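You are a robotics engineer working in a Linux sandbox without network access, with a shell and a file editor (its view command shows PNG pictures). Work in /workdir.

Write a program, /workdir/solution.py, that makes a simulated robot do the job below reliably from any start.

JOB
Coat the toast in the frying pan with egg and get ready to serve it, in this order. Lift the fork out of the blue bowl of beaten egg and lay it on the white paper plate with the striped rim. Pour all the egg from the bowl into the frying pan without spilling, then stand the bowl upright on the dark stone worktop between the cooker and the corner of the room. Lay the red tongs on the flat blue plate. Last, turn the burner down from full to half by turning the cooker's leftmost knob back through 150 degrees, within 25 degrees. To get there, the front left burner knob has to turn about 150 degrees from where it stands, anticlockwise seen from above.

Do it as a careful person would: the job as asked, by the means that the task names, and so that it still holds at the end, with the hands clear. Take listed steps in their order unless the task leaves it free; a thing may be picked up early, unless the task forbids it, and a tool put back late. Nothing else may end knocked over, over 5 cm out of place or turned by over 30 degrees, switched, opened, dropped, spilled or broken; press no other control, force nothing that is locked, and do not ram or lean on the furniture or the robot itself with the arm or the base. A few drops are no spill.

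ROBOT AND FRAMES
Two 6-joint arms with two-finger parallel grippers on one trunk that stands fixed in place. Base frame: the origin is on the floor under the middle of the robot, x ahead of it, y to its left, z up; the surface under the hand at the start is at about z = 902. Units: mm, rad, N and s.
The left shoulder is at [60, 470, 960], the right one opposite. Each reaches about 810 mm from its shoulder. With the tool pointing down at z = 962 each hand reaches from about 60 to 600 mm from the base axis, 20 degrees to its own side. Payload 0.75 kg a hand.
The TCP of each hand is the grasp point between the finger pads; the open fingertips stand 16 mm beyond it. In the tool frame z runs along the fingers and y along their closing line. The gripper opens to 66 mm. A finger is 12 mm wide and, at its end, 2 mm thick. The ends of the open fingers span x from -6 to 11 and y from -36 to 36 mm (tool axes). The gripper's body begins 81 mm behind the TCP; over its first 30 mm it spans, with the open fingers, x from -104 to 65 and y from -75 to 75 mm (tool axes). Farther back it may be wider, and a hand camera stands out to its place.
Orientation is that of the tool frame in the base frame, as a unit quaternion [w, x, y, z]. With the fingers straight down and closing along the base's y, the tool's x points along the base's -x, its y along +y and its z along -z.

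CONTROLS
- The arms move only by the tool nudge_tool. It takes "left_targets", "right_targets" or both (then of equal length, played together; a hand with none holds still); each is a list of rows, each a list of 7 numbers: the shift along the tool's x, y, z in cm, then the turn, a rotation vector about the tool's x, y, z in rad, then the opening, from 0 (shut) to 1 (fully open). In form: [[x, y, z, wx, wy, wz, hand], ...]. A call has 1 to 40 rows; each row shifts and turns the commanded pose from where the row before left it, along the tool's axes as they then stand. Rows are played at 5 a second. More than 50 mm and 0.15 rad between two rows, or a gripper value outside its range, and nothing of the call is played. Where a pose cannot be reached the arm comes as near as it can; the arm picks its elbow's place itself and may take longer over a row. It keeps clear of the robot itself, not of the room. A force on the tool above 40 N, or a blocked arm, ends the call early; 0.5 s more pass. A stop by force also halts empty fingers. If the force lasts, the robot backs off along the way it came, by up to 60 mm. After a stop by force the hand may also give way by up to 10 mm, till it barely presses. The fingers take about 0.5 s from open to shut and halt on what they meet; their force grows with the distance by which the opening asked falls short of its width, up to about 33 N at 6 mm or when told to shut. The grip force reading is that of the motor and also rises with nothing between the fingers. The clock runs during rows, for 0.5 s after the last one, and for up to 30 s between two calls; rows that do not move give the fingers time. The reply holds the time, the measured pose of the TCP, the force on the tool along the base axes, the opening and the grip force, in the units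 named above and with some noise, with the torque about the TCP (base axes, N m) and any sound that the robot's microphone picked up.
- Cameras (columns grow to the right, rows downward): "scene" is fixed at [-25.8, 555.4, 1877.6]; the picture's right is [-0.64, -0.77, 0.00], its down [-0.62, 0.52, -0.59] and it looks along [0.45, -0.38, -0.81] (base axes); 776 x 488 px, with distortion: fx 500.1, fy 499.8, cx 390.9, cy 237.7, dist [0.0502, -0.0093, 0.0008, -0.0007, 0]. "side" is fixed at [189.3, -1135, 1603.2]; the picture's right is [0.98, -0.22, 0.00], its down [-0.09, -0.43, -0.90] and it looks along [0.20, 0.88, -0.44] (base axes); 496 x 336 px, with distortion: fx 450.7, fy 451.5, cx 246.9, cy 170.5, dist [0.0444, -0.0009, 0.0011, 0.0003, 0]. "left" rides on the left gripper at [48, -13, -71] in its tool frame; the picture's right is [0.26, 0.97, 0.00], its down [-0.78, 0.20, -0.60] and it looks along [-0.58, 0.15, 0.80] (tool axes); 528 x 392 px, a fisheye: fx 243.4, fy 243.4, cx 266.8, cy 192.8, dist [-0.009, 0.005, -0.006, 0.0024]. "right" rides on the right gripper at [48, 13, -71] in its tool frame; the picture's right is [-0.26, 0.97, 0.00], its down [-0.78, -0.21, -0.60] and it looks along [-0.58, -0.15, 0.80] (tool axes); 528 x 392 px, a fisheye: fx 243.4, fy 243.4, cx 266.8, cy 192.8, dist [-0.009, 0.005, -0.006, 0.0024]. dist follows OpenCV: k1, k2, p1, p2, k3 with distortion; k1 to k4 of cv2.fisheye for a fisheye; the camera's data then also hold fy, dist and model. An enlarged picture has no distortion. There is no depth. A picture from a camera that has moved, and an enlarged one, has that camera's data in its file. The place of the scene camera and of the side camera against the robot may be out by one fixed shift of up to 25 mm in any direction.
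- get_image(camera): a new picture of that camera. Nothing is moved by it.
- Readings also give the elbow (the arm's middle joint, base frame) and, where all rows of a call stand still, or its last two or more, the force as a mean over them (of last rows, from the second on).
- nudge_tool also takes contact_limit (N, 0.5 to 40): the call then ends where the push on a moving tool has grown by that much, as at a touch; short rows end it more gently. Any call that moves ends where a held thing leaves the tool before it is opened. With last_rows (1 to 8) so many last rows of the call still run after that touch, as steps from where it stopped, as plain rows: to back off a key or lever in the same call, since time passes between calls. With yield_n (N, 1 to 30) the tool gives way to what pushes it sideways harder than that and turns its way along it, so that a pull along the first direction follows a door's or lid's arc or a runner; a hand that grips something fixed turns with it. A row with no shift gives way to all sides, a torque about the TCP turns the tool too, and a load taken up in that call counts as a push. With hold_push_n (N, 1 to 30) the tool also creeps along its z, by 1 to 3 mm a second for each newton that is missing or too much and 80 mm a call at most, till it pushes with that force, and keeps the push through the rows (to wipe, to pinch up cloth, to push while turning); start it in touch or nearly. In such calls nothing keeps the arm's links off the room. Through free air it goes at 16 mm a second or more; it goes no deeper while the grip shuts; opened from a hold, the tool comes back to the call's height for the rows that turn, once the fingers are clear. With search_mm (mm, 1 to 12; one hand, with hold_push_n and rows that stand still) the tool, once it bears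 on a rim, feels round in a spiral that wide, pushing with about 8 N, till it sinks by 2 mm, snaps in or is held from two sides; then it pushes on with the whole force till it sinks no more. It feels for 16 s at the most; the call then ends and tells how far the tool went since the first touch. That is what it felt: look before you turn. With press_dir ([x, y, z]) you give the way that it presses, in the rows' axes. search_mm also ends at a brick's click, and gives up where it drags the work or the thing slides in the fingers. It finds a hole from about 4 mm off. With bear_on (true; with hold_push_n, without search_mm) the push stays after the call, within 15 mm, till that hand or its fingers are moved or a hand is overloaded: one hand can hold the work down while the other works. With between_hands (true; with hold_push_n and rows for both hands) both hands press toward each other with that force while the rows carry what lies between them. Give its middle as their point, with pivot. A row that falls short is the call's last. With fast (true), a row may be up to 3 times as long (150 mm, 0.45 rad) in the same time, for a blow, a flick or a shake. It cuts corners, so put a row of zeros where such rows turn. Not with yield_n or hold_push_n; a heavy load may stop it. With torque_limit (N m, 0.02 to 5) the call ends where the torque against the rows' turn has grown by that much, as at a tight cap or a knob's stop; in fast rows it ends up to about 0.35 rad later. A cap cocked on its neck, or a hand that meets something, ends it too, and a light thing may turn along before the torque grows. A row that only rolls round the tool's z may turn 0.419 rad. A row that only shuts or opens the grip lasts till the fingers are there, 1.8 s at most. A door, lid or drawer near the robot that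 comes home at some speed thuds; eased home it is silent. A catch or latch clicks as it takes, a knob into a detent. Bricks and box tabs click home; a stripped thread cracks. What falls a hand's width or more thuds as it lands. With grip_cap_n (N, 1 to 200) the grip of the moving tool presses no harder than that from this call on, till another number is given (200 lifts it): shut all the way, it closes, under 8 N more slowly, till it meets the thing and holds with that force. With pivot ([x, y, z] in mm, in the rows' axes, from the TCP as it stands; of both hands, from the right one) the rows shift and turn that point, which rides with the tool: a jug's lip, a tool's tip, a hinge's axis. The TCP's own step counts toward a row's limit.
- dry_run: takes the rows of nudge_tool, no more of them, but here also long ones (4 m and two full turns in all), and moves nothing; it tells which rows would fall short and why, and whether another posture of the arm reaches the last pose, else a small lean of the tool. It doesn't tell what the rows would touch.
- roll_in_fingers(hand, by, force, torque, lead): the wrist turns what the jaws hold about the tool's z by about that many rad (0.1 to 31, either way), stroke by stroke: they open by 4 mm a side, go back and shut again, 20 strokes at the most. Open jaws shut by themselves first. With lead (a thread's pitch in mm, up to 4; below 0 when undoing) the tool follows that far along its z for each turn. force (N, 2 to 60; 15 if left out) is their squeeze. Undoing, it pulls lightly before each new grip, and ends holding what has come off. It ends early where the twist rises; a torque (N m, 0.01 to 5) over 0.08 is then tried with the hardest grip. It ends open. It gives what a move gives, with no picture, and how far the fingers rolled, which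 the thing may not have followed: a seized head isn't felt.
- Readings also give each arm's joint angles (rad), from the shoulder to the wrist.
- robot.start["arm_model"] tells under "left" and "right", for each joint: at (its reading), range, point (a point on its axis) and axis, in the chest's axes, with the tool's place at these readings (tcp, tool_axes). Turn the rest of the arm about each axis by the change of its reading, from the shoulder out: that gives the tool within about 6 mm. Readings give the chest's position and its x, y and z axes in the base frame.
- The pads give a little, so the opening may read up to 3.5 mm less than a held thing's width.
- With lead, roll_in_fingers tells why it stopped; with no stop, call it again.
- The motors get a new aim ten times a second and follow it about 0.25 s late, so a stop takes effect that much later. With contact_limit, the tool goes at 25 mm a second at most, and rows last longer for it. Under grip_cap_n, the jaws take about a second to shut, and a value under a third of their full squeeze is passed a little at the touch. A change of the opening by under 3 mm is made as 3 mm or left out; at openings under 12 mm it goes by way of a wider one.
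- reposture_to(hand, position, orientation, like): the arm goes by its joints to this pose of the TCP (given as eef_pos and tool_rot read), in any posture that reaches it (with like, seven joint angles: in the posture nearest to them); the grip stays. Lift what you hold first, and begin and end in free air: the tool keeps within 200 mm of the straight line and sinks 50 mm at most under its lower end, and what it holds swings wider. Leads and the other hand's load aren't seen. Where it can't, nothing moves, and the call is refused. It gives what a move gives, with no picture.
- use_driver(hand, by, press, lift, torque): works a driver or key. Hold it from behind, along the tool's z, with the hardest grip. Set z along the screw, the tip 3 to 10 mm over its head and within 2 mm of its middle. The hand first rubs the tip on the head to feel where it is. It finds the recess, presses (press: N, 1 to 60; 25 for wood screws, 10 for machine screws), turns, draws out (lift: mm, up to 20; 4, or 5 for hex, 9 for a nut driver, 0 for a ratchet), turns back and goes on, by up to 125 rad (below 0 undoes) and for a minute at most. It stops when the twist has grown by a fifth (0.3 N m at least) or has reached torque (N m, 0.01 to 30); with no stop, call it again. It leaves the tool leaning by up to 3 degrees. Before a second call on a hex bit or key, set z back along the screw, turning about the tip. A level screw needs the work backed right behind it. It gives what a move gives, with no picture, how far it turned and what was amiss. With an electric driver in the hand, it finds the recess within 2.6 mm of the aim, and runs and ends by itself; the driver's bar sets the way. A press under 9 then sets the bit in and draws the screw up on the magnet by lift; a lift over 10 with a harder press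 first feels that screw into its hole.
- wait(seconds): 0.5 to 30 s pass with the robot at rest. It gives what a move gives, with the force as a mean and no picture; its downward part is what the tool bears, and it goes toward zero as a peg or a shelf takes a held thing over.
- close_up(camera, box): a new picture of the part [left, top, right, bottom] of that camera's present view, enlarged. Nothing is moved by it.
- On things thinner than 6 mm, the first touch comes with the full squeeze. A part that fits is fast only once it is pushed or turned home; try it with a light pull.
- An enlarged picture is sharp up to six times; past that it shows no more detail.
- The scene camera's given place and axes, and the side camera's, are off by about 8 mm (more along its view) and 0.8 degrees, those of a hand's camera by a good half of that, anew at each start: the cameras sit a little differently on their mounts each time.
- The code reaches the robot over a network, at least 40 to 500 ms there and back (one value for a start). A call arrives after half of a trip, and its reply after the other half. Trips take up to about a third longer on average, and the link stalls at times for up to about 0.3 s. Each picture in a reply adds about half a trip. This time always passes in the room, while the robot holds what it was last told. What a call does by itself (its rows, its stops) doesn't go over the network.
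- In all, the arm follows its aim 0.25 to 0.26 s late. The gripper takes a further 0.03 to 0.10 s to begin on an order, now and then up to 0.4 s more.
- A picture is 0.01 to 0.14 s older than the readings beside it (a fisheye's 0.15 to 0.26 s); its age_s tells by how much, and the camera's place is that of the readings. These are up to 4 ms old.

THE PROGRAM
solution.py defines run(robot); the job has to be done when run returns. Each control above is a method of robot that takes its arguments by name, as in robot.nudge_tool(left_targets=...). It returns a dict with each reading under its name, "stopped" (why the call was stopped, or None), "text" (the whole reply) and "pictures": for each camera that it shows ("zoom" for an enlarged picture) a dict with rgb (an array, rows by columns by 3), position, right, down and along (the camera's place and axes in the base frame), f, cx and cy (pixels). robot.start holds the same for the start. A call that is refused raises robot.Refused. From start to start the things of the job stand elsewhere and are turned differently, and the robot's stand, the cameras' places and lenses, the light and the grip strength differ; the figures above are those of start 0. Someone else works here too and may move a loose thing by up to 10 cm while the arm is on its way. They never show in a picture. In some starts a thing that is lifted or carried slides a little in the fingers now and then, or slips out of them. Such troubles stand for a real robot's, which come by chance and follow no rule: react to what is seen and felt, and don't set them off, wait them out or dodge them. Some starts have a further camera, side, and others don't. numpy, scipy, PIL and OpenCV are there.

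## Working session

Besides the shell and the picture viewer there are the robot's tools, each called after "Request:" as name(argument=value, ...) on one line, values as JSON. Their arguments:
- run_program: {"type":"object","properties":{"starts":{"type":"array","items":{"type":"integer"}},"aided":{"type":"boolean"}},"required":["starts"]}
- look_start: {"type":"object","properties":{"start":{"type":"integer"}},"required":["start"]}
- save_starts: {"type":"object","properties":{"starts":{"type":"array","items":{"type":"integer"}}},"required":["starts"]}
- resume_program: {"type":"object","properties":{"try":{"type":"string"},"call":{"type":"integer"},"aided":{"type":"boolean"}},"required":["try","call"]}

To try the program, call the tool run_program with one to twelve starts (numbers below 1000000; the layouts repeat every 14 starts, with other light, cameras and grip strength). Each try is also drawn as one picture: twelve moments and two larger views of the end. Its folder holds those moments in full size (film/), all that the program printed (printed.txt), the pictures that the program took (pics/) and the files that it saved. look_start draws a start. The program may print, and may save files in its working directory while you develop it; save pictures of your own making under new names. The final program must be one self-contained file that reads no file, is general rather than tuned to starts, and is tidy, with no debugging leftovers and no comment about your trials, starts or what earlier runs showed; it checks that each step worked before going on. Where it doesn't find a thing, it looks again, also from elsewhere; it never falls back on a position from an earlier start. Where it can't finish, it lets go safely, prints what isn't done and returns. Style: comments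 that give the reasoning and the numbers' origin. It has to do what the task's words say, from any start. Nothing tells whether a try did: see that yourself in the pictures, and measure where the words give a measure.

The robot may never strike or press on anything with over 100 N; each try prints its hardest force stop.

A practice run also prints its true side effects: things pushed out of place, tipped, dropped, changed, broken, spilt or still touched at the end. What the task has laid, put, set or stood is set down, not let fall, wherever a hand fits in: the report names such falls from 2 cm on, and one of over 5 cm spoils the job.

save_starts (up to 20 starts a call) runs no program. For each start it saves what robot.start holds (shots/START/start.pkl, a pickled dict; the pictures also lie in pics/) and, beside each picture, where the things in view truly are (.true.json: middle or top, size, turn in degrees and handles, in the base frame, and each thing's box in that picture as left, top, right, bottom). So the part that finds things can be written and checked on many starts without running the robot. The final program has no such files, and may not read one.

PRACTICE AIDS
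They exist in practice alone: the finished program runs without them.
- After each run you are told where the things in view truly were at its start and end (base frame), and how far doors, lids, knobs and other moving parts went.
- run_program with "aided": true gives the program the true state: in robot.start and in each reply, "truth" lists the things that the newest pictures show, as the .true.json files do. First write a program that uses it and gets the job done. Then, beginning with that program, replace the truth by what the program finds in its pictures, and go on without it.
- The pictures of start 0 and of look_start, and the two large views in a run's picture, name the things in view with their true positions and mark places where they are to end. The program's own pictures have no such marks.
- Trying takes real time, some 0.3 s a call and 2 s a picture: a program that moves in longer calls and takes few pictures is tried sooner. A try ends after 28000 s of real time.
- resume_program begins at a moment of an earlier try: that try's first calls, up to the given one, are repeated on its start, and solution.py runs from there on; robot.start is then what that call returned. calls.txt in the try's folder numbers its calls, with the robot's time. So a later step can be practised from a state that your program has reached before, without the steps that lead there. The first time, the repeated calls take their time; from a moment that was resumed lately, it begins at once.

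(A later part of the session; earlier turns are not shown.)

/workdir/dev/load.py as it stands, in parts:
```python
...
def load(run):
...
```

View /tmp/m.png

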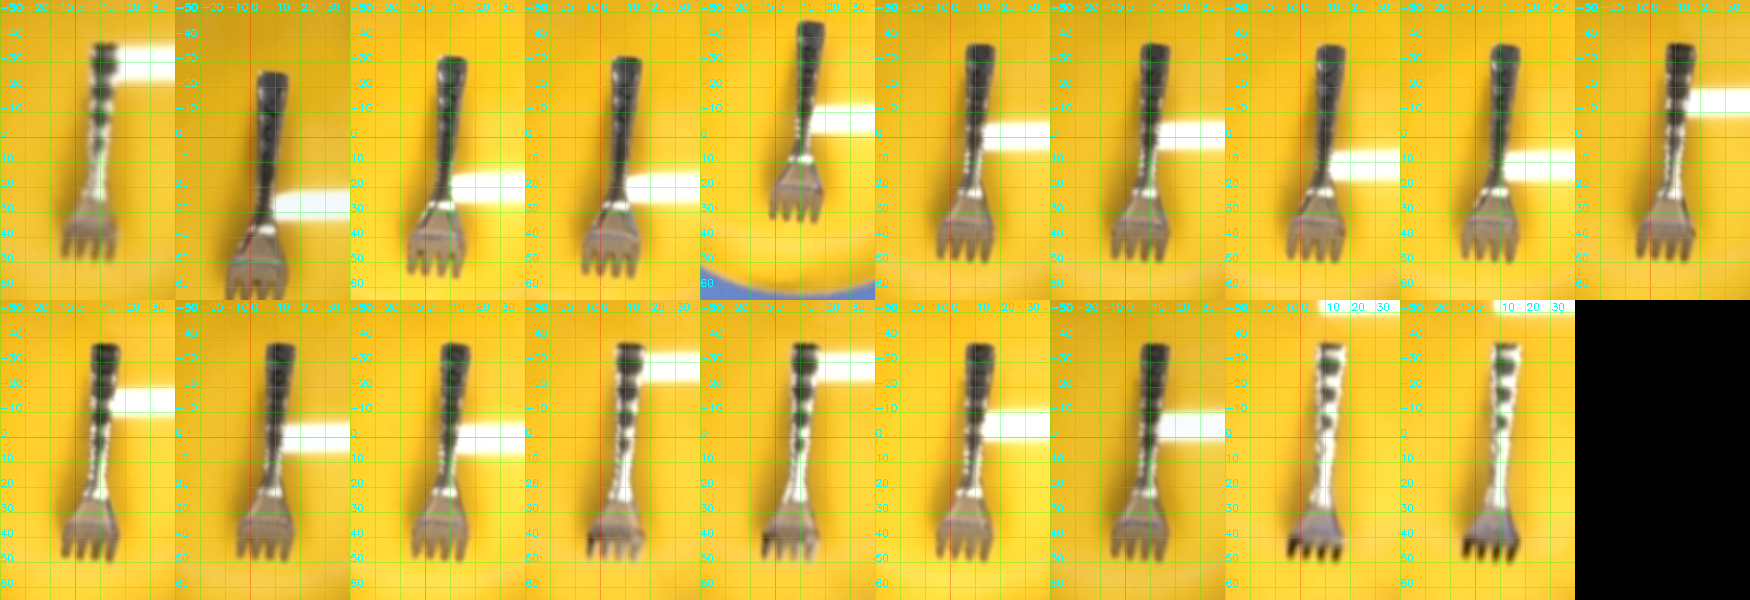

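```bash
cd /workdir; ls; ls dev runs; cat dev/p1_core.py
```

```text
dev
pics
runs
shots
solution.py
start0
tr.py
dev:
base0.py
cam.py
fitq.py
load.py
load0.py
mont.py
p0_dev.py
p1_core.py
p2_arm.py
poses.py
sfm.py

runs:
003_start1
004_start1
004_start14
004_start3
005_start3
006_start3
007_start3
"""Coat the toast with egg and get ready to serve it.

The arms' readings are off by some degrees, so the program first looks round with both hand cameras and
works out the joints' zero errors from those pictures. From then on it knows where its fingers and cameras
truly are, finds each thing anew just before it reaches for it, and checks each step by eye or by feel.
Lengths are in mm, in the base frame; angles are in rad unless they go through rad().
"""
import cv2
import numpy as np
import scipy.sparse as sparse
from scipy import ndimage
from scipy.optimize import least_squares
from scipy.sparse.linalg import spsolve
from scipy.spatial import cKDTree
from scipy.spatial.transform import Rotation

rad = np.radians
norm = np.linalg.norm
UP = np.array([0.0, 0.0, 1.0])
DOWN = np.diag([-1.0, 1.0, -1.0])  # the tool pointing down, closing along y


class Failed(Exception):
    """A step could not be done; the text says what is amiss."""


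# ---------------------------------------------------------------- geometry

def unit(v):
    v = np.asarray(v, float)
    return v / (norm(v, axis=-1, keepdims=True) + 1e-12)


def turn(vector):
    """The matrix of a rotation vector."""
    return cv2.Rodrigues(np.array(vector, float))[0]


def rotvec(R):
    return Rotation.from_matrix(R).as_rotvec()


def Rz(a):
    c, s = np.cos(a), np.sin(a)
    return np.array([[c, -s, 0], [s, c, 0], [0, 0, 1.0]])


def Ry(a):
    c, s = np.cos(a), np.sin(a)
    return np.array([[c, 0, s], [0, 1.0, 0], [-s, 0, c]])


def wrap(a, period=2 * np.pi):
    return (a + period / 2) % period - period / 2


def level(a):
    """The level unit vector(s) at heading a."""
    return np.stack([np.cos(a), np.sin(a), np.zeros_like(a, float)], -1)


def heading(v):
    return np.arctan2(v[1], v[0])


def at_height(p, z):
    return np.array([p[0], p[1], z], float)


def tool_down(yaw=0.0, lean=0.0, lean_to=0.0):
    """The tool pointing down, turned by yaw about the vertical, then its tip leaned towards heading lean_to."""
    return turn(-lean * level(lean_to + np.pi / 2)) @ Rz(yaw) @ DOWN


def between(a, b, s):
    """The pose a fraction s of the way from pose a to pose b; a pose is (position, rotation matrix)."""
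    return a[0] + s * (b[0] - a[0]), a[1] @ turn(s * rotvec(a[1].T @ b[1]))


# ---------------------------------------------------------------- the arms' kinematics

# Link lengths as robot.start["arm_model"] gives them: the elbow lies 300 along and 60 beside the upper arm.
UPPER, FOREARM, HAND = np.array([60.0, 0.0, 300.0]), 300.0, 200.0
UPPER_LEN, UPPER_BEND = norm(UPPER), np.arctan2(UPPER[0], UPPER[2])
JOINTS = [0, 1, 3, 4, 5, 6]  # the third of the seven readings is no joint
# How far each joint gives under the arm's weight, in rad per mm of lever (fitted to pictures of the room).
SAG = np.array([0.0, 0.0, 6e-5, 0.0, 0.0, 0.0])


class Chain:
    """One arm's joints, and the errors of its readings as far as they have been worked out."""

    def __init__(self, side, model, chest):
        self.shoulder = np.array(chest, float) + model["point"][1]
        self.mirror = -1.0 if side == "left" else 1.0  # the left arm's rolling joints count the other way
        self.limits = np.array(model["range"], float)[JOINTS]
        # Zero errors of the six joints, then shift and turn of the camera on its mount.
        self.errors = np.zeros(12)

    def forward(self, q):
        """The TCP's position and rotation, the elbow and the wrist."""
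        m = self.mirror
        R = Rz(m * q[0]) @ Ry(q[1])
        elbow = self.shoulder + R @ UPPER
        R = R @ Ry(q[2])
        wrist = elbow + R[:, 2] * FOREARM
        R = R @ Rz(m * q[3]) @ Ry(q[4]) @ Rz(m * q[5])
        return wrist + R[:, 2] * HAND, R, elbow, wrist

    def stretch(self, p, R):
        """The distance from shoulder to wrist; the straight arm gives 606."""
        return norm(p - R[:, 2] * HAND - self.shoulder)

    def inverse(self, p, R):
        """The joint angles with the elbow up and the wrist bent down; out of reach, those of the straight arm."""
        w = p - R[:, 2] * HAND - self.shoulder
        bend = np.arccos(np.clip((w @ w - UPPER_LEN ** 2 - FOREARM ** 2) / (2 * UPPER_LEN * FOREARM), -1, 1))
        lift = np.arctan2(np.hypot(w[0], w[1]), w[2]) - np.arctan2(FOREARM * np.sin(bend),
                                                                   UPPER_LEN + FOREARM * np.cos(bend))
        M = (Rz(heading(w)) @ Ry(lift + bend)).T @ R
        m = self.mirror
        return np.array([m * heading(w), lift - UPPER_BEND, bend + UPPER_BEND, m * np.arctan2(M[1, 2], M[0, 2]),
                         np.arccos(np.clip(M[2, 2], -1, 1)), m * np.arctan2(M[2, 1], -M[2, 0])])

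    def joint_error(self, q, errors):
        p, R, elbow, wrist = self.forward(q)
        lever = level(self.mirror * q[0]) @ ((p + wrist) / 2 - elbow)
        return errors[:6] + SAG * lever

    def true_pose(self, p, R, errors=None):
        """Where the tool is when it is read at (p, R)."""
        q = self.inverse(p, R)
        return self.forward(q + self.joint_error(q, self.errors if errors is None else errors))[:2]

    def read_pose(self, p, R):
        """What is read when the tool is at (p, R)."""
        q = self.inverse(p, R)
        return self.forward(q - self.joint_error(q, self.errors))[:2]

    def camera_pose(self, read, mount, errors):
        p, R = self.true_pose(*read, errors)
        return p + R @ (mount[0] + errors[6:9]), R @ turn(errors[9:]) @ mount[1]

    def margin(self, p, R):
        """How comfortably a true pose is reached: mm of spare stretch, or of joint travel at the hand's length."""
        q = self.inverse(p, R)
        q -= self.joint_error(q, self.errors)
        spare = np.minimum(q - self.limits[:, 0], self.limits[:, 1] - q)[[0, 1, 3, 4, 5]].min()
        straight_wrist = q[4] - 0.15  # there the two rolling joints would have to flip
        return min(UPPER_LEN + FOREARM - self.stretch(p, R), HAND * min(spare, straight_wrist))


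# ---------------------------------------------------------------- pictures

class View:
    """A picture with its lens and its camera's pose (C, R). A hand camera's pose follows the arm's calibration."""

    def __init__(self, picture, chain=None, read=None, opening=None):
        self.rgb = np.ascontiguousarray(picture["rgb"])
        self.f = np.array([picture["f"], picture.get("fy", picture["f"])], float)
        self.centre = np.array([picture["cx"], picture["cy"]], float)
        self.model, self.dist = picture.get("model"), picture.get("dist")
        self.C = np.array(picture["position"], float)
        self.R = Rotation.from_matrix(np.array([picture[k] for k in ("right", "down", "along")]).T).as_matrix()
        self.chain, self.read, self.opening = chain, read, opening
        if chain:
            self.mount = read[1].T @ (self.C - read[0]), read[1].T @ self.R
            self.place()

    def place(self):
        self.C, self.R = self.chain.camera_pose(self.read, self.mount, self.chain.errors)
        self.tool = self.chain.true_pose(*self.read)

    def bearings(self, pixels):
        """Unit rays through pixels, in the camera's axes."""
        xy = (np.asarray(pixels, float).reshape(-1, 2) - self.centre) / self.f
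        if self.model == "fisheye":
            k, bent = self.dist, norm(xy, axis=1) + 1e-12
            a = bent
            for _ in range(6):
                a = bent / np.polyval([k[3], k[2], k[1], k[0], 1], a * a)
            return np.c_[xy * (np.sin(a) / bent)[:, None], np.cos(a)]
        if self.model:
            xy = cv2.undistortPoints(xy.reshape(-1, 1, 2), np.eye(3), np.array(self.dist, float)).reshape(-1, 2)
        return unit(np.c_[xy, np.ones(len(xy))])

    def project(self, points):
        points = np.asarray(points, float)
        c = (points.reshape(-1, 3) - self.C) @ self.R
        k = self.dist
        if self.model == "fisheye":
            r = np.hypot(c[:, 0], c[:, 1]) + 1e-12
            a = np.minimum(np.arctan2(r, c[:, 2]), 1.5)
            xy = c[:, :2] * (a * np.polyval([k[3], k[2], k[1], k[0], 1], a * a) / r)[:, None]
        else:
            xy = np.clip(c[:, :2] / np.maximum(c[:, 2:], 1e-3), -3 if not self.model else -1.5, 3 if not self.model else 1.5)
            if self.model:
                x, y = xy.T
                r2 = x * x + y * y
                g = np.polyval([k[4], k[1], k[0], 1], r2)
                xy = np.c_[x * g + 2 * k[2] * x * y + k[3] * (r2 + 2 * x * x),
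                           y * g + k[2] * (r2 + 2 * y * y) + 2 * k[3] * x * y]
        return (xy * self.f + self.centre).reshape(points.shape[:-1] + (2,))

    def on_plane(self, pixels, z):
        """Where the rays through pixels meet the level plane at height z."""
        rays = self.bearings(pixels) @ self.R.T
        return self.C + rays * ((z - self.C[2]) / np.minimum(rays[:, 2], -1e-3))[:, None]

    def sample(self, points, image=None):
        """The picture's values (or another image's of the same size) at a 2-D grid of points; 0 outside it."""
        uv = self.project(points).astype(np.float32)
        return cv2.remap(self.rgb if image is None else image, uv[..., 0], uv[..., 1], cv2.INTER_LINEAR)


# ---------------------------------------------------------------- calibration

def feature_tracks(views):
    """Points of the room seen in three views or more, as lists of (view number, bearing)."""
    sift = cv2.SIFT_create(nfeatures=1500, contrastThreshold=0.012, enable_precise_upscale=True)
    found = []
    for view in views:
        keys, desc = sift.detectAndCompute(cv2.cvtColor(view.rgb, cv2.COLOR_RGB2GRAY), None)
        if desc is None:
            keys, desc = [], np.zeros((0, 128), np.float32)
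        pixels = np.array([k.pt for k in keys]).reshape(-1, 2)
        found.append((pixels, view.bearings(pixels), np.sqrt(desc / (desc.sum(1, keepdims=True) + 1e-6))))
    parent = {}

    def root(node):
        while parent.setdefault(node, node) != node:
            node = parent[node]
        return node

    for i, (pix_i, ray_i, desc_i) in enumerate(found):
        for j, (pix_j, ray_j, desc_j) in enumerate(found[:i]):
            if min(len(pix_i), len(pix_j)) < 20:
                continue
            alike = desc_i @ desc_j.T
            a, b = np.arange(len(pix_i)), alike.argmax(1)
            second, best = np.sqrt(np.maximum(2 - 2 * np.partition(alike, -2, axis=1)[:, -2:], 1e-9)).T
            keep = (alike.argmax(0)[b] == a) & (best < 0.8 * second)  # mutual, and Lowe's ratio test
            keep &= norm(pix_i - pix_j[b], axis=1) > 3  # what stays put in the picture is the fingers
            wi, wj = ray_i @ views[i].R.T, ray_j[b] @ views[j].R.T
            # The readings are good to some degrees (0.15 rad allowed), which already rules out wild matches.
            keep &= np.abs((unit(np.cross(wi, views[j].C - views[i].C)) * wj).sum(1)) < 0.15
            keep &= ((wi * wj).sum(1) > 0.6) & (ray_i[:, 2] > 0.3) & (ray_j[b, 2] > 0.3)
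            a, b = a[keep], b[keep]
            if len(a) < 14:
                continue
            inliers = cv2.findEssentialMat(ray_i[a, :2] / ray_i[a, 2:], ray_j[b, :2] / ray_j[b, 2:], np.eye(3),
                                           cv2.USAC_MAGSAC, 0.999, 0.004)[1]  # 0.004 rad is one pixel
            if inliers is not None and inliers.sum() >= 12:
                for u, v in zip(a[inliers.ravel() > 0], b[inliers.ravel() > 0]):
                    parent[root((i, u))] = root((j, v))
    groups = {}
    for node in list(parent):
        groups.setdefault(root(node), []).append(node)
    return [[(i, found[i][1][u]) for i, u in group] for group in groups.values()
            if len(group) >= 3 and len({i for i, _ in group}) == len(group)]


def calibrate(views):
    """Bundle adjustment: find the joint and mount errors under which all views agree on the room's points.

    Returns, for each view, how many of its points then lie within a pixel of where they should.
    """
    points, seen_in, seen_point, bearings = [], [], [], []
    for track in feature_tracks(views):
        origins = np.array([views[i].C for i, _ in track])
        rays = np.array([views[i].R @ b for i, b in track])
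        across = np.eye(3) - rays[:, :, None] * rays[:, None, :]
        if np.linalg.eigvalsh(across.sum(0))[0] < 0.01:  # rays nearly parallel: no depth
            continue
        x = np.linalg.solve(across.sum(0), np.einsum("nij,nj->i", across, origins))
        if (unit(x - origins) * rays).sum(1).min() > 0.98 and norm(x - origins, axis=1).min() > 80:
            seen_in += [i for i, _ in track]
            bearings += [b for _, b in track]
            seen_point += [len(points)] * len(track)
            points.append(x)
    n = len(views)
    if len(points) < 30:
        return np.zeros(n, int)
    X, vi, pi, bearings = np.array(points), np.array(seen_in), np.array(seen_point), np.array(bearings)
    chains = list(dict.fromkeys(v.chain for v in views))
    arm_of = np.array([chains.index(v.chain) for v in views])
    errors, own = np.array([c.errors for c in chains]), np.zeros((n, 6))
    # Expected sizes: the task's 2 to 6 degrees come from the wrist; a mount is off by some mm and half a degree.
    # Each view may also stray from the model by a little (own), for the play in the gears.
    spread = np.r_[np.tile(np.r_[rad([0.4, 0.7, 0.7, 3, 3, 3]), [5] * 3, rad([0.4] * 3)], len(chains)),
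                   np.tile([0.5] * 3 + [rad(0.08)] * 3, n), np.full(X.size, 1e3)]
    steps = np.r_[[1e-4] * 6, [1e-2] * 3, [1e-4] * 3]
    columns = np.c_[arm_of[vi, None] * 12 + np.arange(12), errors.size + vi[:, None] * 6 + np.arange(6),
                    errors.size + own.size + pi[:, None] * 3 + np.arange(3)]
    f = views[0].f[0]
    for round_ in range(25):
        C, R, slope = np.zeros((n, 3)), np.zeros((n, 3, 3)), np.zeros((n, 6, 12))
        for i, v in enumerate(views):
            c, r = v.chain.camera_pose(v.read, v.mount, errors[arm_of[i]])
            for k, h in enumerate(steps):
                ck, rk = v.chain.camera_pose(v.read, v.mount, errors[arm_of[i]] + h * np.eye(12)[k])
                d = rk @ r.T
                slope[i, :, k] = np.r_[ck - c, d[2, 1], d[0, 2], d[1, 0]] / h
            C[i], R[i] = c + own[i, :3], turn(own[i, 3:]) @ r
        to_point = X[pi] - C[vi]
        u, w = unit(to_point), np.einsum("nij,nj->ni", R[vi], bearings)
        miss = norm(u - w, axis=1) * f
        # A Cauchy loss that narrows from 10 pixels to 0.6; a good feature is right to 0.4 pixels.
        weight = f / 0.4 / np.sqrt(1 + (miss / max(0.6, 10 * 0.75 ** round_)) ** 2)
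        by_point = (np.eye(3) - u[:, :, None] * u[:, None, :]) / norm(to_point, axis=1)[:, None, None]
        by_pose = np.concatenate([-by_point, np.cross(np.eye(3), w[:, None, :])], 2)
        blocks = np.concatenate([by_pose @ slope[vi], by_pose, by_point], 2) * weight[:, None, None]
        J = sparse.csr_matrix((blocks.ravel(), (np.repeat(np.arange(3 * len(vi)), 21),
                                                np.repeat(columns, 3, 0).ravel())), (3 * len(vi), len(spread)))
        prior = np.r_[errors.ravel(), own.ravel(), np.zeros(X.size)] / spread ** 2
        change = -spsolve((J.T @ J + sparse.diags(spread ** -2)).tocsc(),
                          J.T @ ((u - w) * weight[:, None]).ravel() + prior)
        errors += change[:errors.size].reshape(errors.shape)
        own += change[errors.size:errors.size + own.size].reshape(own.shape)
        X += change[-X.size:].reshape(X.shape)
    for chain, e in zip(chains, errors):
        chain.errors = e
    for view in views:
        view.place()
    calibrate.debug = dict(X=X, own=own, miss=miss, vi=vi, pi=pi)  #DEV
    return np.bincount(vi[miss < 1], minlength=n)
```

```bash
cd /workdir; cat dev/p2_arm.py; cat dev/p0_dev.py; cat dev/load.py; cat dev/mont.py; cat tr.py
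```

```text
# ---------------------------------------------------------------- the arms

FULL_OPEN = 66.0
STILL = [0.0] * 6


class Arm:
    """Moves one hand by true poses and keeps track of the pose that it was last told."""

    def __init__(self, robot, side):
        self.robot, self.side = robot, side
        self.chain = Chain(side, robot.start["arm_model"][side], robot.start["chest position"])
        self.reply = robot.start
        self.told = self.read
        self.opening = 1.0
        self.trim = np.zeros(3)  # added to the aim to make up for the soft joints

    @property
    def read(self):
        w, x, y, z = self.reply[self.side + "_tool_rot"]
        return np.array(self.reply[self.side + "_eef_pos"], float), Rotation.from_quat([x, y, z, w]).as_matrix()

    @property
    def pose(self):
        return self.chain.true_pose(*self.read)

    @property
    def width(self):
        return self.reply[self.side + "_width"]

    @property
    def force(self):
        return np.array(self.reply.get(self.side + "_mean force", self.reply[self.side + "_ft_force"]), float)

    def play(self, rows, **options):
        self.reply = self.robot.nudge_tool(**{self.side + "_targets": rows}, **options)
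        LOG(self, rows, options)  #DEV
        return self.reply["stopped"]

    def follow(self, poses, speed=150.0, spin=0.6, rest=1, **options):
        """Go through true poses in straight lines, at mm/s and rad/s. Returns why it was stopped, or None."""
        rows, told = [], self.told
        for p, R in poses:
            p, R = self.chain.read_pose(np.asarray(p, float), R)
            goal = (p + self.trim, R)
            n = int(np.ceil(5 * max(norm(goal[0] - told[0]) / speed, norm(rotvec(told[1].T @ R)) / spin, 1e-6)))
            start = told
            for k in range(1, n + 1):
                after = between(start, goal, k / n)
                row = np.r_[told[1].T @ (after[0] - told[0]) / 10, rotvec(told[1].T @ after[1]), self.opening]
                rows.append((row.tolist(), after))
                told = after
        rows += [(STILL + [self.opening], told)] * rest
        for k in range(0, len(rows), 40):
            stopped = self.play([row for row, _ in rows[k:k + 40]], **options)
            if stopped:
                self.told, self.trim = self.read, np.zeros(3)
                return stopped
            self.told = rows[k:k + 40][-1][1]
        return None

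    def grip(self, width, rows=4, **options):
        self.opening = float(np.clip(width / FULL_OPEN, 0, 1))
        self.play([STILL + [self.opening]] * rows, **options)

    def look(self, box=None):
        """A picture from this hand's camera; with a box, an enlarged part of it."""
        if box is None:
            picture = self.robot.get_image(camera=self.side)["pictures"][self.side]
        else:
            picture = self.robot.close_up(camera=self.side, box=[int(v) for v in box])["pictures"]["zoom"]
        view = View(picture, self.chain, self.read, self.width)
        KEEP(view, self.side)  #DEV
        return view
import pickle, time, atexit  #DEV
KEPT=[]  #DEV
def KEEP(view,side): KEPT.append(view)  #DEV
def LOG(arm,rows,options):  #DEV
    r=arm.reply; p,R=arm.pose  #DEV
    print(f"   t={r['t']:.1f} {arm.side[0]} n={len(rows)} {options or ''} p={p.round(1)} F={arm.force.round(1)} T={r[arm.side+'_wrist_torque']} w={arm.width} g={r[arm.side+'_gripper_force']}", r['stopped'] or '', *[f'{k}={v}' for k,v in r.items() if 'sound' in k or 'hear' in k or 'short' in k])  #DEV
def DUMP(**k): pickle.dump(dict(views=[dict(v.__dict__,chain=v.chain and (v.chain.mirror,v.chain.errors)) for v in KEPT],**k),open('log.pkl','wb'))  #DEV
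import pickle,sys,time,glob,os
exec(open('/workdir/dev/p1_core.py').read())
exec(open('/workdir/dev/p0_dev.py').read())
for f in sorted(glob.glob('/workdir/dev/p[2-8]*.py')): exec(open(f).read())
np.set_printoptions(precision=1,suppress=True,linewidth=200)
_st=pickle.load(open('/workdir/shots/1/start.pkl','rb'))
def load(run):
    d=pickle.load(open(f'/workdir/runs/{run}/log.pkl','rb')); V=[]
    ch={h:Chain(h,_st['arm_model'][h],[0,0,960]) for h in('left','right')}
    for x in d['views']:
        v=View.__new__(View); v.__dict__.update(x)
        if x['chain']:
            v.chain=ch['left' if x['chain'][0]<0 else 'right']; v.chain.errors=x['chain'][1]
        V.append(v)
    d['ch']=ch
    return V,d
def ortho(v,o,a,b,ra,rb,s=4,grid=10,gamma=1.0):
    A=np.arange(ra[0],ra[1],1/s);B=np.arange(rb[0],rb[1],1/s)
    P=np.array(o,float)+A[None,:,None]*np.array(a,float)+B[:,None,None]*np.array(b,float)
    im=(255*(v.sample(P)/255.)**gamma).astype(np.uint8)[...,::-1].copy(); ov=im.copy()
    for k in range(int(np.ceil(ra[0]/grid))*grid,int(ra[1]),grid):
        x=int((k-ra[0])*s); cv2.line(ov,(x,0),(x,len(B)),(0,255,0) if k else (0,0,255),1); cv2.putText(im,str(k),(x+1,10),0,0.33,(255,255,0),1); cv2.putText(ov,str(k),(x+1,10),0,0.33,(255,255,0),1)
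    for k in range(int(np.ceil(rb[0]/grid))*grid,int(rb[1]),grid):
        y=int((k-rb[0])*s); cv2.line(ov,(0,y),(len(A),y),(0,255,0) if k else (0,0,255),1); cv2.putText(im,str(k),(0,y-1),0,0.33,(255,255,0),1); cv2.putText(ov,str(k),(0,y-1),0,0.33,(255,255,0),1)
    return cv2.addWeighted(im,0.7,ov,0.3,0)
def tile(ims,cols,out='/tmp/m.png'):
    h=max(i.shape[0] for i in ims);w=max(i.shape[1] for i in ims)
    ims=[np.pad(i,((0,h-i.shape[0]),(0,w-i.shape[1]),(0,0))) for i in ims]; ims+=[ims[0]*0]*(-len(ims)%cols)
    cv2.imwrite(out,np.vstack([np.hstack(ims[k:k+cols]) for k in range(0,len(ims),cols)]))
def tri(obs):
    O=np.array([v.C for v,_ in obs]);D=np.array([(v.bearings(u)@v.R.T)[0] for v,u in obs]);M=np.eye(3)-D[:,:,None]*D[:,None,:]
    x=np.linalg.solve(M.sum(0),np.einsum('nij,nj->i',M,O)); return x,norm(np.einsum('nij,nj->ni',M,x-O),axis=1)
import cv2,numpy as np,sys,glob
# usage: mont.py out cols width files...
out,cols,w=sys.argv[1],int(sys.argv[2]),int(sys.argv[3]); fs=sys.argv[4:]
ims=[]
for f in fs:
    i=cv2.imread(f); h=int(i.shape[0]*w/i.shape[1]); i=cv2.resize(i,(w,h),interpolation=cv2.INTER_AREA)
    p=f.split('/'); cv2.putText(i,(p[-3][-14:]+' ' if len(p)>2 else '')+p[-1][:-4],(3,14),0,0.45,(0,255,255),1); ims.append(i)
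rows=[]
for k in range(0,len(ims),cols):
    r=ims[k:k+cols]; h=max(i.shape[0] for i in r)
    r=[np.pad(i,((0,h-i.shape[0]),(0,0),(0,0))) for i in r]+[np.zeros((h,w,3),np.uint8)]*(cols-len(r)); rows.append(np.hstack(r))
cv2.imwrite(out,np.vstack(rows))
import json,pickle,glob,sys,os
for s in sorted(map(int,os.listdir('shots'))):
    th={}
    for f in sorted(glob.glob(f'shots/{s}/pics/*.true.json')):
        for t in json.load(open(f))['things']: th[t['name']]=t
    d=pickle.load(open(f'shots/{s}/start.pkl','rb'))
    k=th['front left burner knob']['centre']
    o=f"{s:6d} {s%14:2d} knob {k[:2]} L{[round(x) for x in d['left_eef_pos']]} {len(d['pictures'])} cam{d['pictures']['scene']['position'].round()}"
    for n in ['salad fork','paper plate','plastic bowl','frying pan','tongs','side plate']:
        t=th.get(n)
        if t: o+=f" {n[-5:]}({t['centre'][0]-k[0]:.0f},{t['centre'][1]-k[1]:.0f},{t['yaw']:.0f})"
    print(o)
```

```bash
cd /workdir; cat solution.py | tail -60; python3 tr.py | head -22; cat shots/3/pics/000_scene.true.json | python3 -c "
import json,sys
d=json.load(sys.stdin)
for t in d['things']: print(t)
print({k:v for k,v in d.items() if k!='things'})"
```

```text
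            P.append(R@s.pt[i]+t);A.append(R@s.ax[i])
            Ri=cv2.Rodrigues(s.ax[i]*(q[i]-s.at[i]))[0]
            t=R@(s.pt[i]-Ri@s.pt[i])+t;R=R@Ri
        p=R@s.tcp+t
        if not jac: return p,R@s.R
        P=np.array(P);A=np.array(A)
        return p,R@s.R,np.vstack([np.cross(A,p-P).T,A.T]),P
    def ik(s,p,R,q):
        q=np.array(q,float)
        for it in range(60):
            p1,R1,J,_=s.fk(q,True)
            e=np.r_[p-p1,200*cv2.Rodrigues(R@R1.T)[0].ravel()];J[3:]*=200
            if np.linalg.norm(e)<0.2:break
            d=np.linalg.solve(J.T@J+30*np.eye(6),J.T@e); d*=min(1,0.4/np.abs(d).max())
            q=np.clip(q+d,s.rng[:,0],s.rng[:,1])
        return q,np.linalg.norm(e)
def tool(yaw=0,pitch=0,roll=0,head=0):
    # pitch: lean forward along heading; yaw: about own axis
    r=np.radians
    return rm([0,0,r(head)])@rm([r(roll),0,0])@rm([0,-r(pitch),0])@rm([0,0,r(yaw)])@DOWN
L1=np.hypot(300,60);A1=np.arctan2(60,300);L2=300.;L3=200.
RNG=np.array([[-3.05433, 3.05433], [-1.81514, 1.22173], [0.03491, 3.10669], [-3.05433, 3.05433], [-1.8326, 2.19911], [-3.05433, 3.05433]])
def Rz(a): c,s=np.cos(a),np.sin(a); return np.array([[c,-s,0],[s,c,0],[0,0,1.]])
def Ry(a): c,s=np.cos(a),np.sin(a); return np.array([[c,0,s],[0,1.,0],[-s,0,c]])
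def sh(h): return np.array([60,470. if h=='left' else -470.,960])
def fk(h,q):
    sg=-1 if h=='left' else 1
    R=Rz(sg*q[0])@Ry(q[1]); e=sh(h)+R@[60,0,300]; R=R@Ry(q[2]); w=e+R@[0,0,L2]
    R=R@Rz(sg*q[3])@Ry(q[4])@Rz(sg*q[5]); return w+R@[0,0,L3],R,e,w
def ik(h,p,R,flip=False):
    sg=-1 if h=='left' else 1
    w=np.array(p)-R[:,2]*L3-sh(h); a0=np.arctan2(w[1],w[0]); r=np.hypot(w[0],w[1]); d=np.linalg.norm(w)
    if d>L1+L2-0.01: return None,d
    b=np.arccos((d*d-L1*L1-L2*L2)/(2*L1*L2)); u=np.arctan2(r,w[2])-np.arctan2(L2*np.sin(b),L1+L2*np.cos(b))
    q1=u-A1;q2=b+A1
    M=(Rz(a0)@Ry(q1+q2)).T@R
    q4=np.arccos(np.clip(M[2,2],-1,1));q3=np.arctan2(M[1,2],M[0,2]);q5=np.arctan2(M[2,1],-M[2,0])
    if flip: q4=-q4;q3=(q3+2*np.pi)%(2*np.pi)-np.pi;q5=(q5+2*np.pi)%(2*np.pi)-np.pi
    return np.array([sg*a0,q1,q2,sg*q3,q4,sg*q5]),d
def qof(r,h): return np.array(r[h+'_joint angles'])[[0,1,3,4,5,6]]
LP=[((460,266,1100),(0,0,0,0))]
LP+=[((565,266,1040),(0,0,0,0)),2,5]
LP+=[((540,266,1040),(0,0,0,0)),2,5]
LP+=[((555,266,1040),(0,0,0,0)),2]
LP+=[((520,266,1040),(0,0,0,0)),2]
LP+=[((540,266,1040),(0,0,0,0)),2]
LP+=[((500,266,1040),(0,0,0,0)),2]
LP+=[((530,266,1040),(0,0,0,0)),2]
LP+=[((460,266,1040),(0,0,0,0)),2]
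def run(robot):
    log=[];h='left'
    p,R=pose(robot.start,h)
    for x in LP:
        if isinstance(x,int): r=robot.wait(seconds=x)
        else:
            p1,a=x;p1=np.array(p1,float);R1=tool(*a)
            r=robot.nudge_tool(**{h+'_targets':rows_to(p,R,p1,R1,1.0)+[[0,0,0,0,0,0,1.]]*3}); p,R=p1,R1
        im=robot.get_image(camera=h)
        log.append((h,strip(r),strip(im)))
    pickle.dump(log,open('log.pkl','wb'))
     0  0 knob [350.0, 102.0] L[299, 293, 1213] 4 cam[ -26.  555. 1878.]  fork(164,205,-175) plate(166,434,-8)  bowl(163,206,175) g pan(175,-57,-179) tongs(115,-337,-90) plate(272,-352,94)
     1  1 knob [300.0, 52.0] L[271, 229, 1212] 4 cam[ 375. -650. 1762.]  fork(214,215,-6) plate(255,521,144)  bowl(215,214,-16) g pan(166,-27,155) tongs(115,-337,-90) plate(270,-322,-90)
     2  2 knob [300.0, 52.0] L[294, 199, 1211] 4 cam[ 191. -526. 1851.]  fork(214,215,-6) plate(159,432,-175)  bowl(215,214,-16) g pan(166,-27,155) tongs(115,-337,-90) plate(281,-382,-9)
     3  3 knob [350.0, 52.0] L[250, 149, 1210] 4 cam[ 181. -413. 1912.]  fork(214,215,-6) plate(186,487,93)  bowl(215,214,-16) g pan(166,-27,155) tongs(115,-337,-90) plate(258,-382,-93)
     4  4 knob [350.0, 52.0] L[297, 195, 1212] 4 cam[ 271. -574. 1819.]  fork(214,215,-6) plate(234,462,0)  bowl(215,214,-16) g pan(166,-27,155) tongs(115,-337,-90) plate(268,-376,-95)
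     5  5 knob [350.0, 52.0] L[248, 151, 1211] 4 cam[ 459. -703. 1725.]  fork(214,215,-6) plate(183,467,72)  bowl(215,214,-16) g pan(166,-27,155) tongs(115,-337,-90) plate(270,-322,-90)
     6  6 knob [300.0, 52.0] L[275, 224, 1212] 4 cam[ 201. -630. 1739.]  fork(214,215,-6) plate(249,541,30)  bowl(215,214,-16) g pan(166,-27,155) tongs(115,-337,-90) plate(270,-322,-90)
     7  7 knob [350.0, 52.0] L[280, 218, 1212] 4 cam[ 470. -798. 1578.]  fork(214,215,-6) plate(175,450,-70)  bowl(215,214,-16) g pan(166,-27,155) tongs(115,-337,-90) plate(279,-366,-103)
     8  8 knob [350.0, 102.0] L[307, 285, 1212] 4 cam[ 331. -624. 1799.]  fork(214,215,-6) plate(262,484,-14)  bowl(215,214,-16) g pan(166,-27,155) tongs(115,-337,-90) plate(270,-322,-90)
     9  9 knob [350.0, 52.0] L[250, 147, 1210] 4 cam[ 318. -513. 1887.]  fork(214,215,-6) plate(253,434,-175)  bowl(215,214,-16) g pan(166,-27,155) tongs(115,-337,-90) plate(270,-378,-104)
    10 10 knob [300.0, 52.0] L[298, 192, 1212] 4 cam[ 236. -525. 1851.]  fork(214,215,-6) plate(180,464,158)  bowl(215,214,-16) g pan(166,-27,155) tongs(115,-337,-90) plate(254,-354,93)
    11 11 knob [300.0, 102.0] L[303, 288, 1212] 4 cam[ 326. -560. 1854.]  fork(214,215,-6) plate(286,520,5)  bowl(215,214,-16) g pan(166,-27,155) tongs(115,-337,-90) plate(283,-357,176)
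    12 12 knob [350.0, 102.0] L[295, 198, 1211] 4 cam[ 402. -648. 1794.]  fork(214,215,-6) plate(275,496,61)  bowl(215,214,-16) g pan(166,-27,155) tongs(115,-337,-90) plate(264,-383,-179)
    13 13 knob [350.0, 52.0] L[271, 229, 1212] 4 cam[ 331. -657. 1758.]  fork(214,215,-6) plate(264,548,-176)  bowl(215,214,-16) g pan(166,-27,155) tongs(115,-337,-90) plate(292,-393,88)
    14  0 knob [350.0, 102.0] L[271, 228, 1213] 4 cam[ 183. -559. 1810.]  fork(164,205,-175) plate(166,434,-8)  bowl(163,206,175) g pan(175,-57,-179) tongs(115,-337,-90) plate(272,-352,94)
    15  1 knob [300.0, 52.0] L[291, 204, 1211] 4 cam[ 290. -609. 1790.]  fork(214,215,-6) plate(255,521,144)  bowl(215,214,-16) g pan(166,-27,155) tongs(115,-337,-90) plate(270,-322,-90)
    16  2 knob [300.0, 52.0] L[294, 200, 1211] 4 cam[ 234. -844. 2059.]  fork(214,215,-6) plate(159,432,-175)  bowl(215,214,-16) g pan(166,-27,155) tongs(115,-337,-90) plate(281,-382,-9)
    17  3 knob [350.0, 52.0] L[280, 217, 1211] 4 cam[ 319. -655. 1755.]  fork(214,215,-6) plate(186,487,93)  bowl(215,214,-16) g pan(166,-27,155) tongs(115,-337,-90) plate(258,-382,-93)
    18  4 knob [350.0, 52.0] L[248, 151, 1211] 4 cam[ -75.  492. 1830.]  fork(214,215,-6) plate(234,462,0)  bowl(215,214,-16) g pan(166,-27,155) tongs(115,-337,-90) plate(268,-376,-95)
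    28  0 knob [350.0, 102.0] L[303, 289, 1213] 4 cam[ 472. -746. 1671.]  fork(164,205,-175) plate(166,434,-8)  bowl(163,206,175) g pan(175,-57,-179) tongs(115,-337,-90) plate(272,-352,94)
    29  1 knob [300.0, 52.0] L[272, 228, 1212] 4 cam[ 429. -734. 1660.]  fork(214,215,-6) plate(255,521,144)  bowl(215,214,-16) g pan(166,-27,155) tongs(115,-337,-90) plate(270,-322,-90)
    42  0 knob [350.0, 102.0] L[263, 238, 1214] 4 cam[ 235.  677. 1935.]  fork(164,205,-175) plate(166,434,-8)  bowl(163,206,175) g pan(175,-57,-179) tongs(115,-337,-90) plate(272,-352,94)
{'name': 'salad fork', 'centre': [564.0, 267.0, 930.0], 'size': [136.0, 22.0, 24.0], 'yaw': -6.0, 'tilt': 0, 'foot_top_z': [917.0, 942.0], 'box': [336, 177, 368, 193]}
{'name': 'paper plate', 'centre': [536.0, 539.0, 923.0], 'size': [166.0, 162.0, 17.0], 'yaw': 93.0, 'tilt': 0, 'foot_top_z': [914.0, 931.0], 'box': [260, 108, 319, 152]}
{'name': 'plastic bowl', 'centre': [565.0, 266.0, 943.0], 'size': [228.0, 176.0, 58.0], 'yaw': -16.0, 'tilt': 0, 'foot_top_z': [914.0, 972.0], 'box': [305, 149, 392, 214]}
{'name': 'frying pan', 'centre': [516.0, 25.0, 955.0], 'size': [418.0, 244.0, 81.0], 'yaw': 155.0, 'tilt': 0, 'foot_top_z': [914.0, 995.0], 'handles': [[393.0, 81.0, 985.0]], 'box': [293, 206, 475, 299]}
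{'name': 'corner worktop', 'top': [700.0, 410.0, 914.0], 'size': [520.0, 540.0], 'yaw': -90.0, 'box': [-21, 6, 503, 265]}
{'name': 'tongs', 'centre': [465.0, -285.0, 929.0], 'size': [269.0, 45.0, 30.0], 'yaw': -90.0, 'tilt': 0, 'foot_top_z': [914.0, 944.0], 'handles': [[450.0, -253.0, 929.0]], 'box': [402, 330, 503, 435]}
{'name': 'side plate', 'centre': [608.0, -330.0, 924.0], 'size': [200.0, 197.0, 20.0], 'yaw': -93.0, 'tilt': 0, 'foot_top_z': [914.0, 934.0], 'box': [471, 316, 567, 410]}
{'name': 'front left burner knob', 'centre': [350.0, 52.0, 901.0], 'handles': [[346.0, 52.0, 910.0]], 'moves': 'turns', 'axis': [0.42, 0.0, -0.91], 'pivot': [355.0, 52.0, 891.0], 'now': 300.0, 'shut_open': [0.0, 300.0], 'box': [313, 284, 334, 307]}
{'name': 'rear right burner knob', 'centre': [350.0, -443.0, 901.0], 'handles': [[346.0, -443.0, 910.0]], 'moves': 'turns', 'axis': [0.42, 0.0, -0.91], 'pivot': [355.0, -443.0, 891.0], 'now': 0.0, 'shut_open': [0.0, 300.0], 'box': [450, 477, 467, 490]}
{'name': 'front right burner knob', 'centre': [350.0, -532.0, 901.0], 'handles': [[346.0, -532.0, 910.0]], 'moves': 'turns', 'axis': [0.42, 0.0, -0.91], 'pivot': [355.0, -532.0, 891.0], 'now': 0.0, 'shut_open': [0.0, 300.0]}
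{'name': 'oven dial', 'centre': [339.0, -335.0, 899.0], 'handles': [[336.0, -335.0, 905.0]], 'moves': 'turns', 'axis': [0.42, 0.0, -0.91], 'pivot': [345.0, -335.0, 886.0], 'now': 0.0, 'shut_open': [0.0, 280.0], 'box': [407, 433, 427, 454]}
{'name': 'rear left burner knob', 'centre': [350.0, -37.0, 901.0], 'handles': [[346.0, -37.0, 910.0]], 'moves': 'turns', 'axis': [0.42, 0.0, -0.91], 'pivot': [355.0, -37.0, 891.0], 'now': 0.0, 'shut_open': [0.0, 300.0], 'box': [331, 313, 354, 336]}
{'time_s': 0.0}
```

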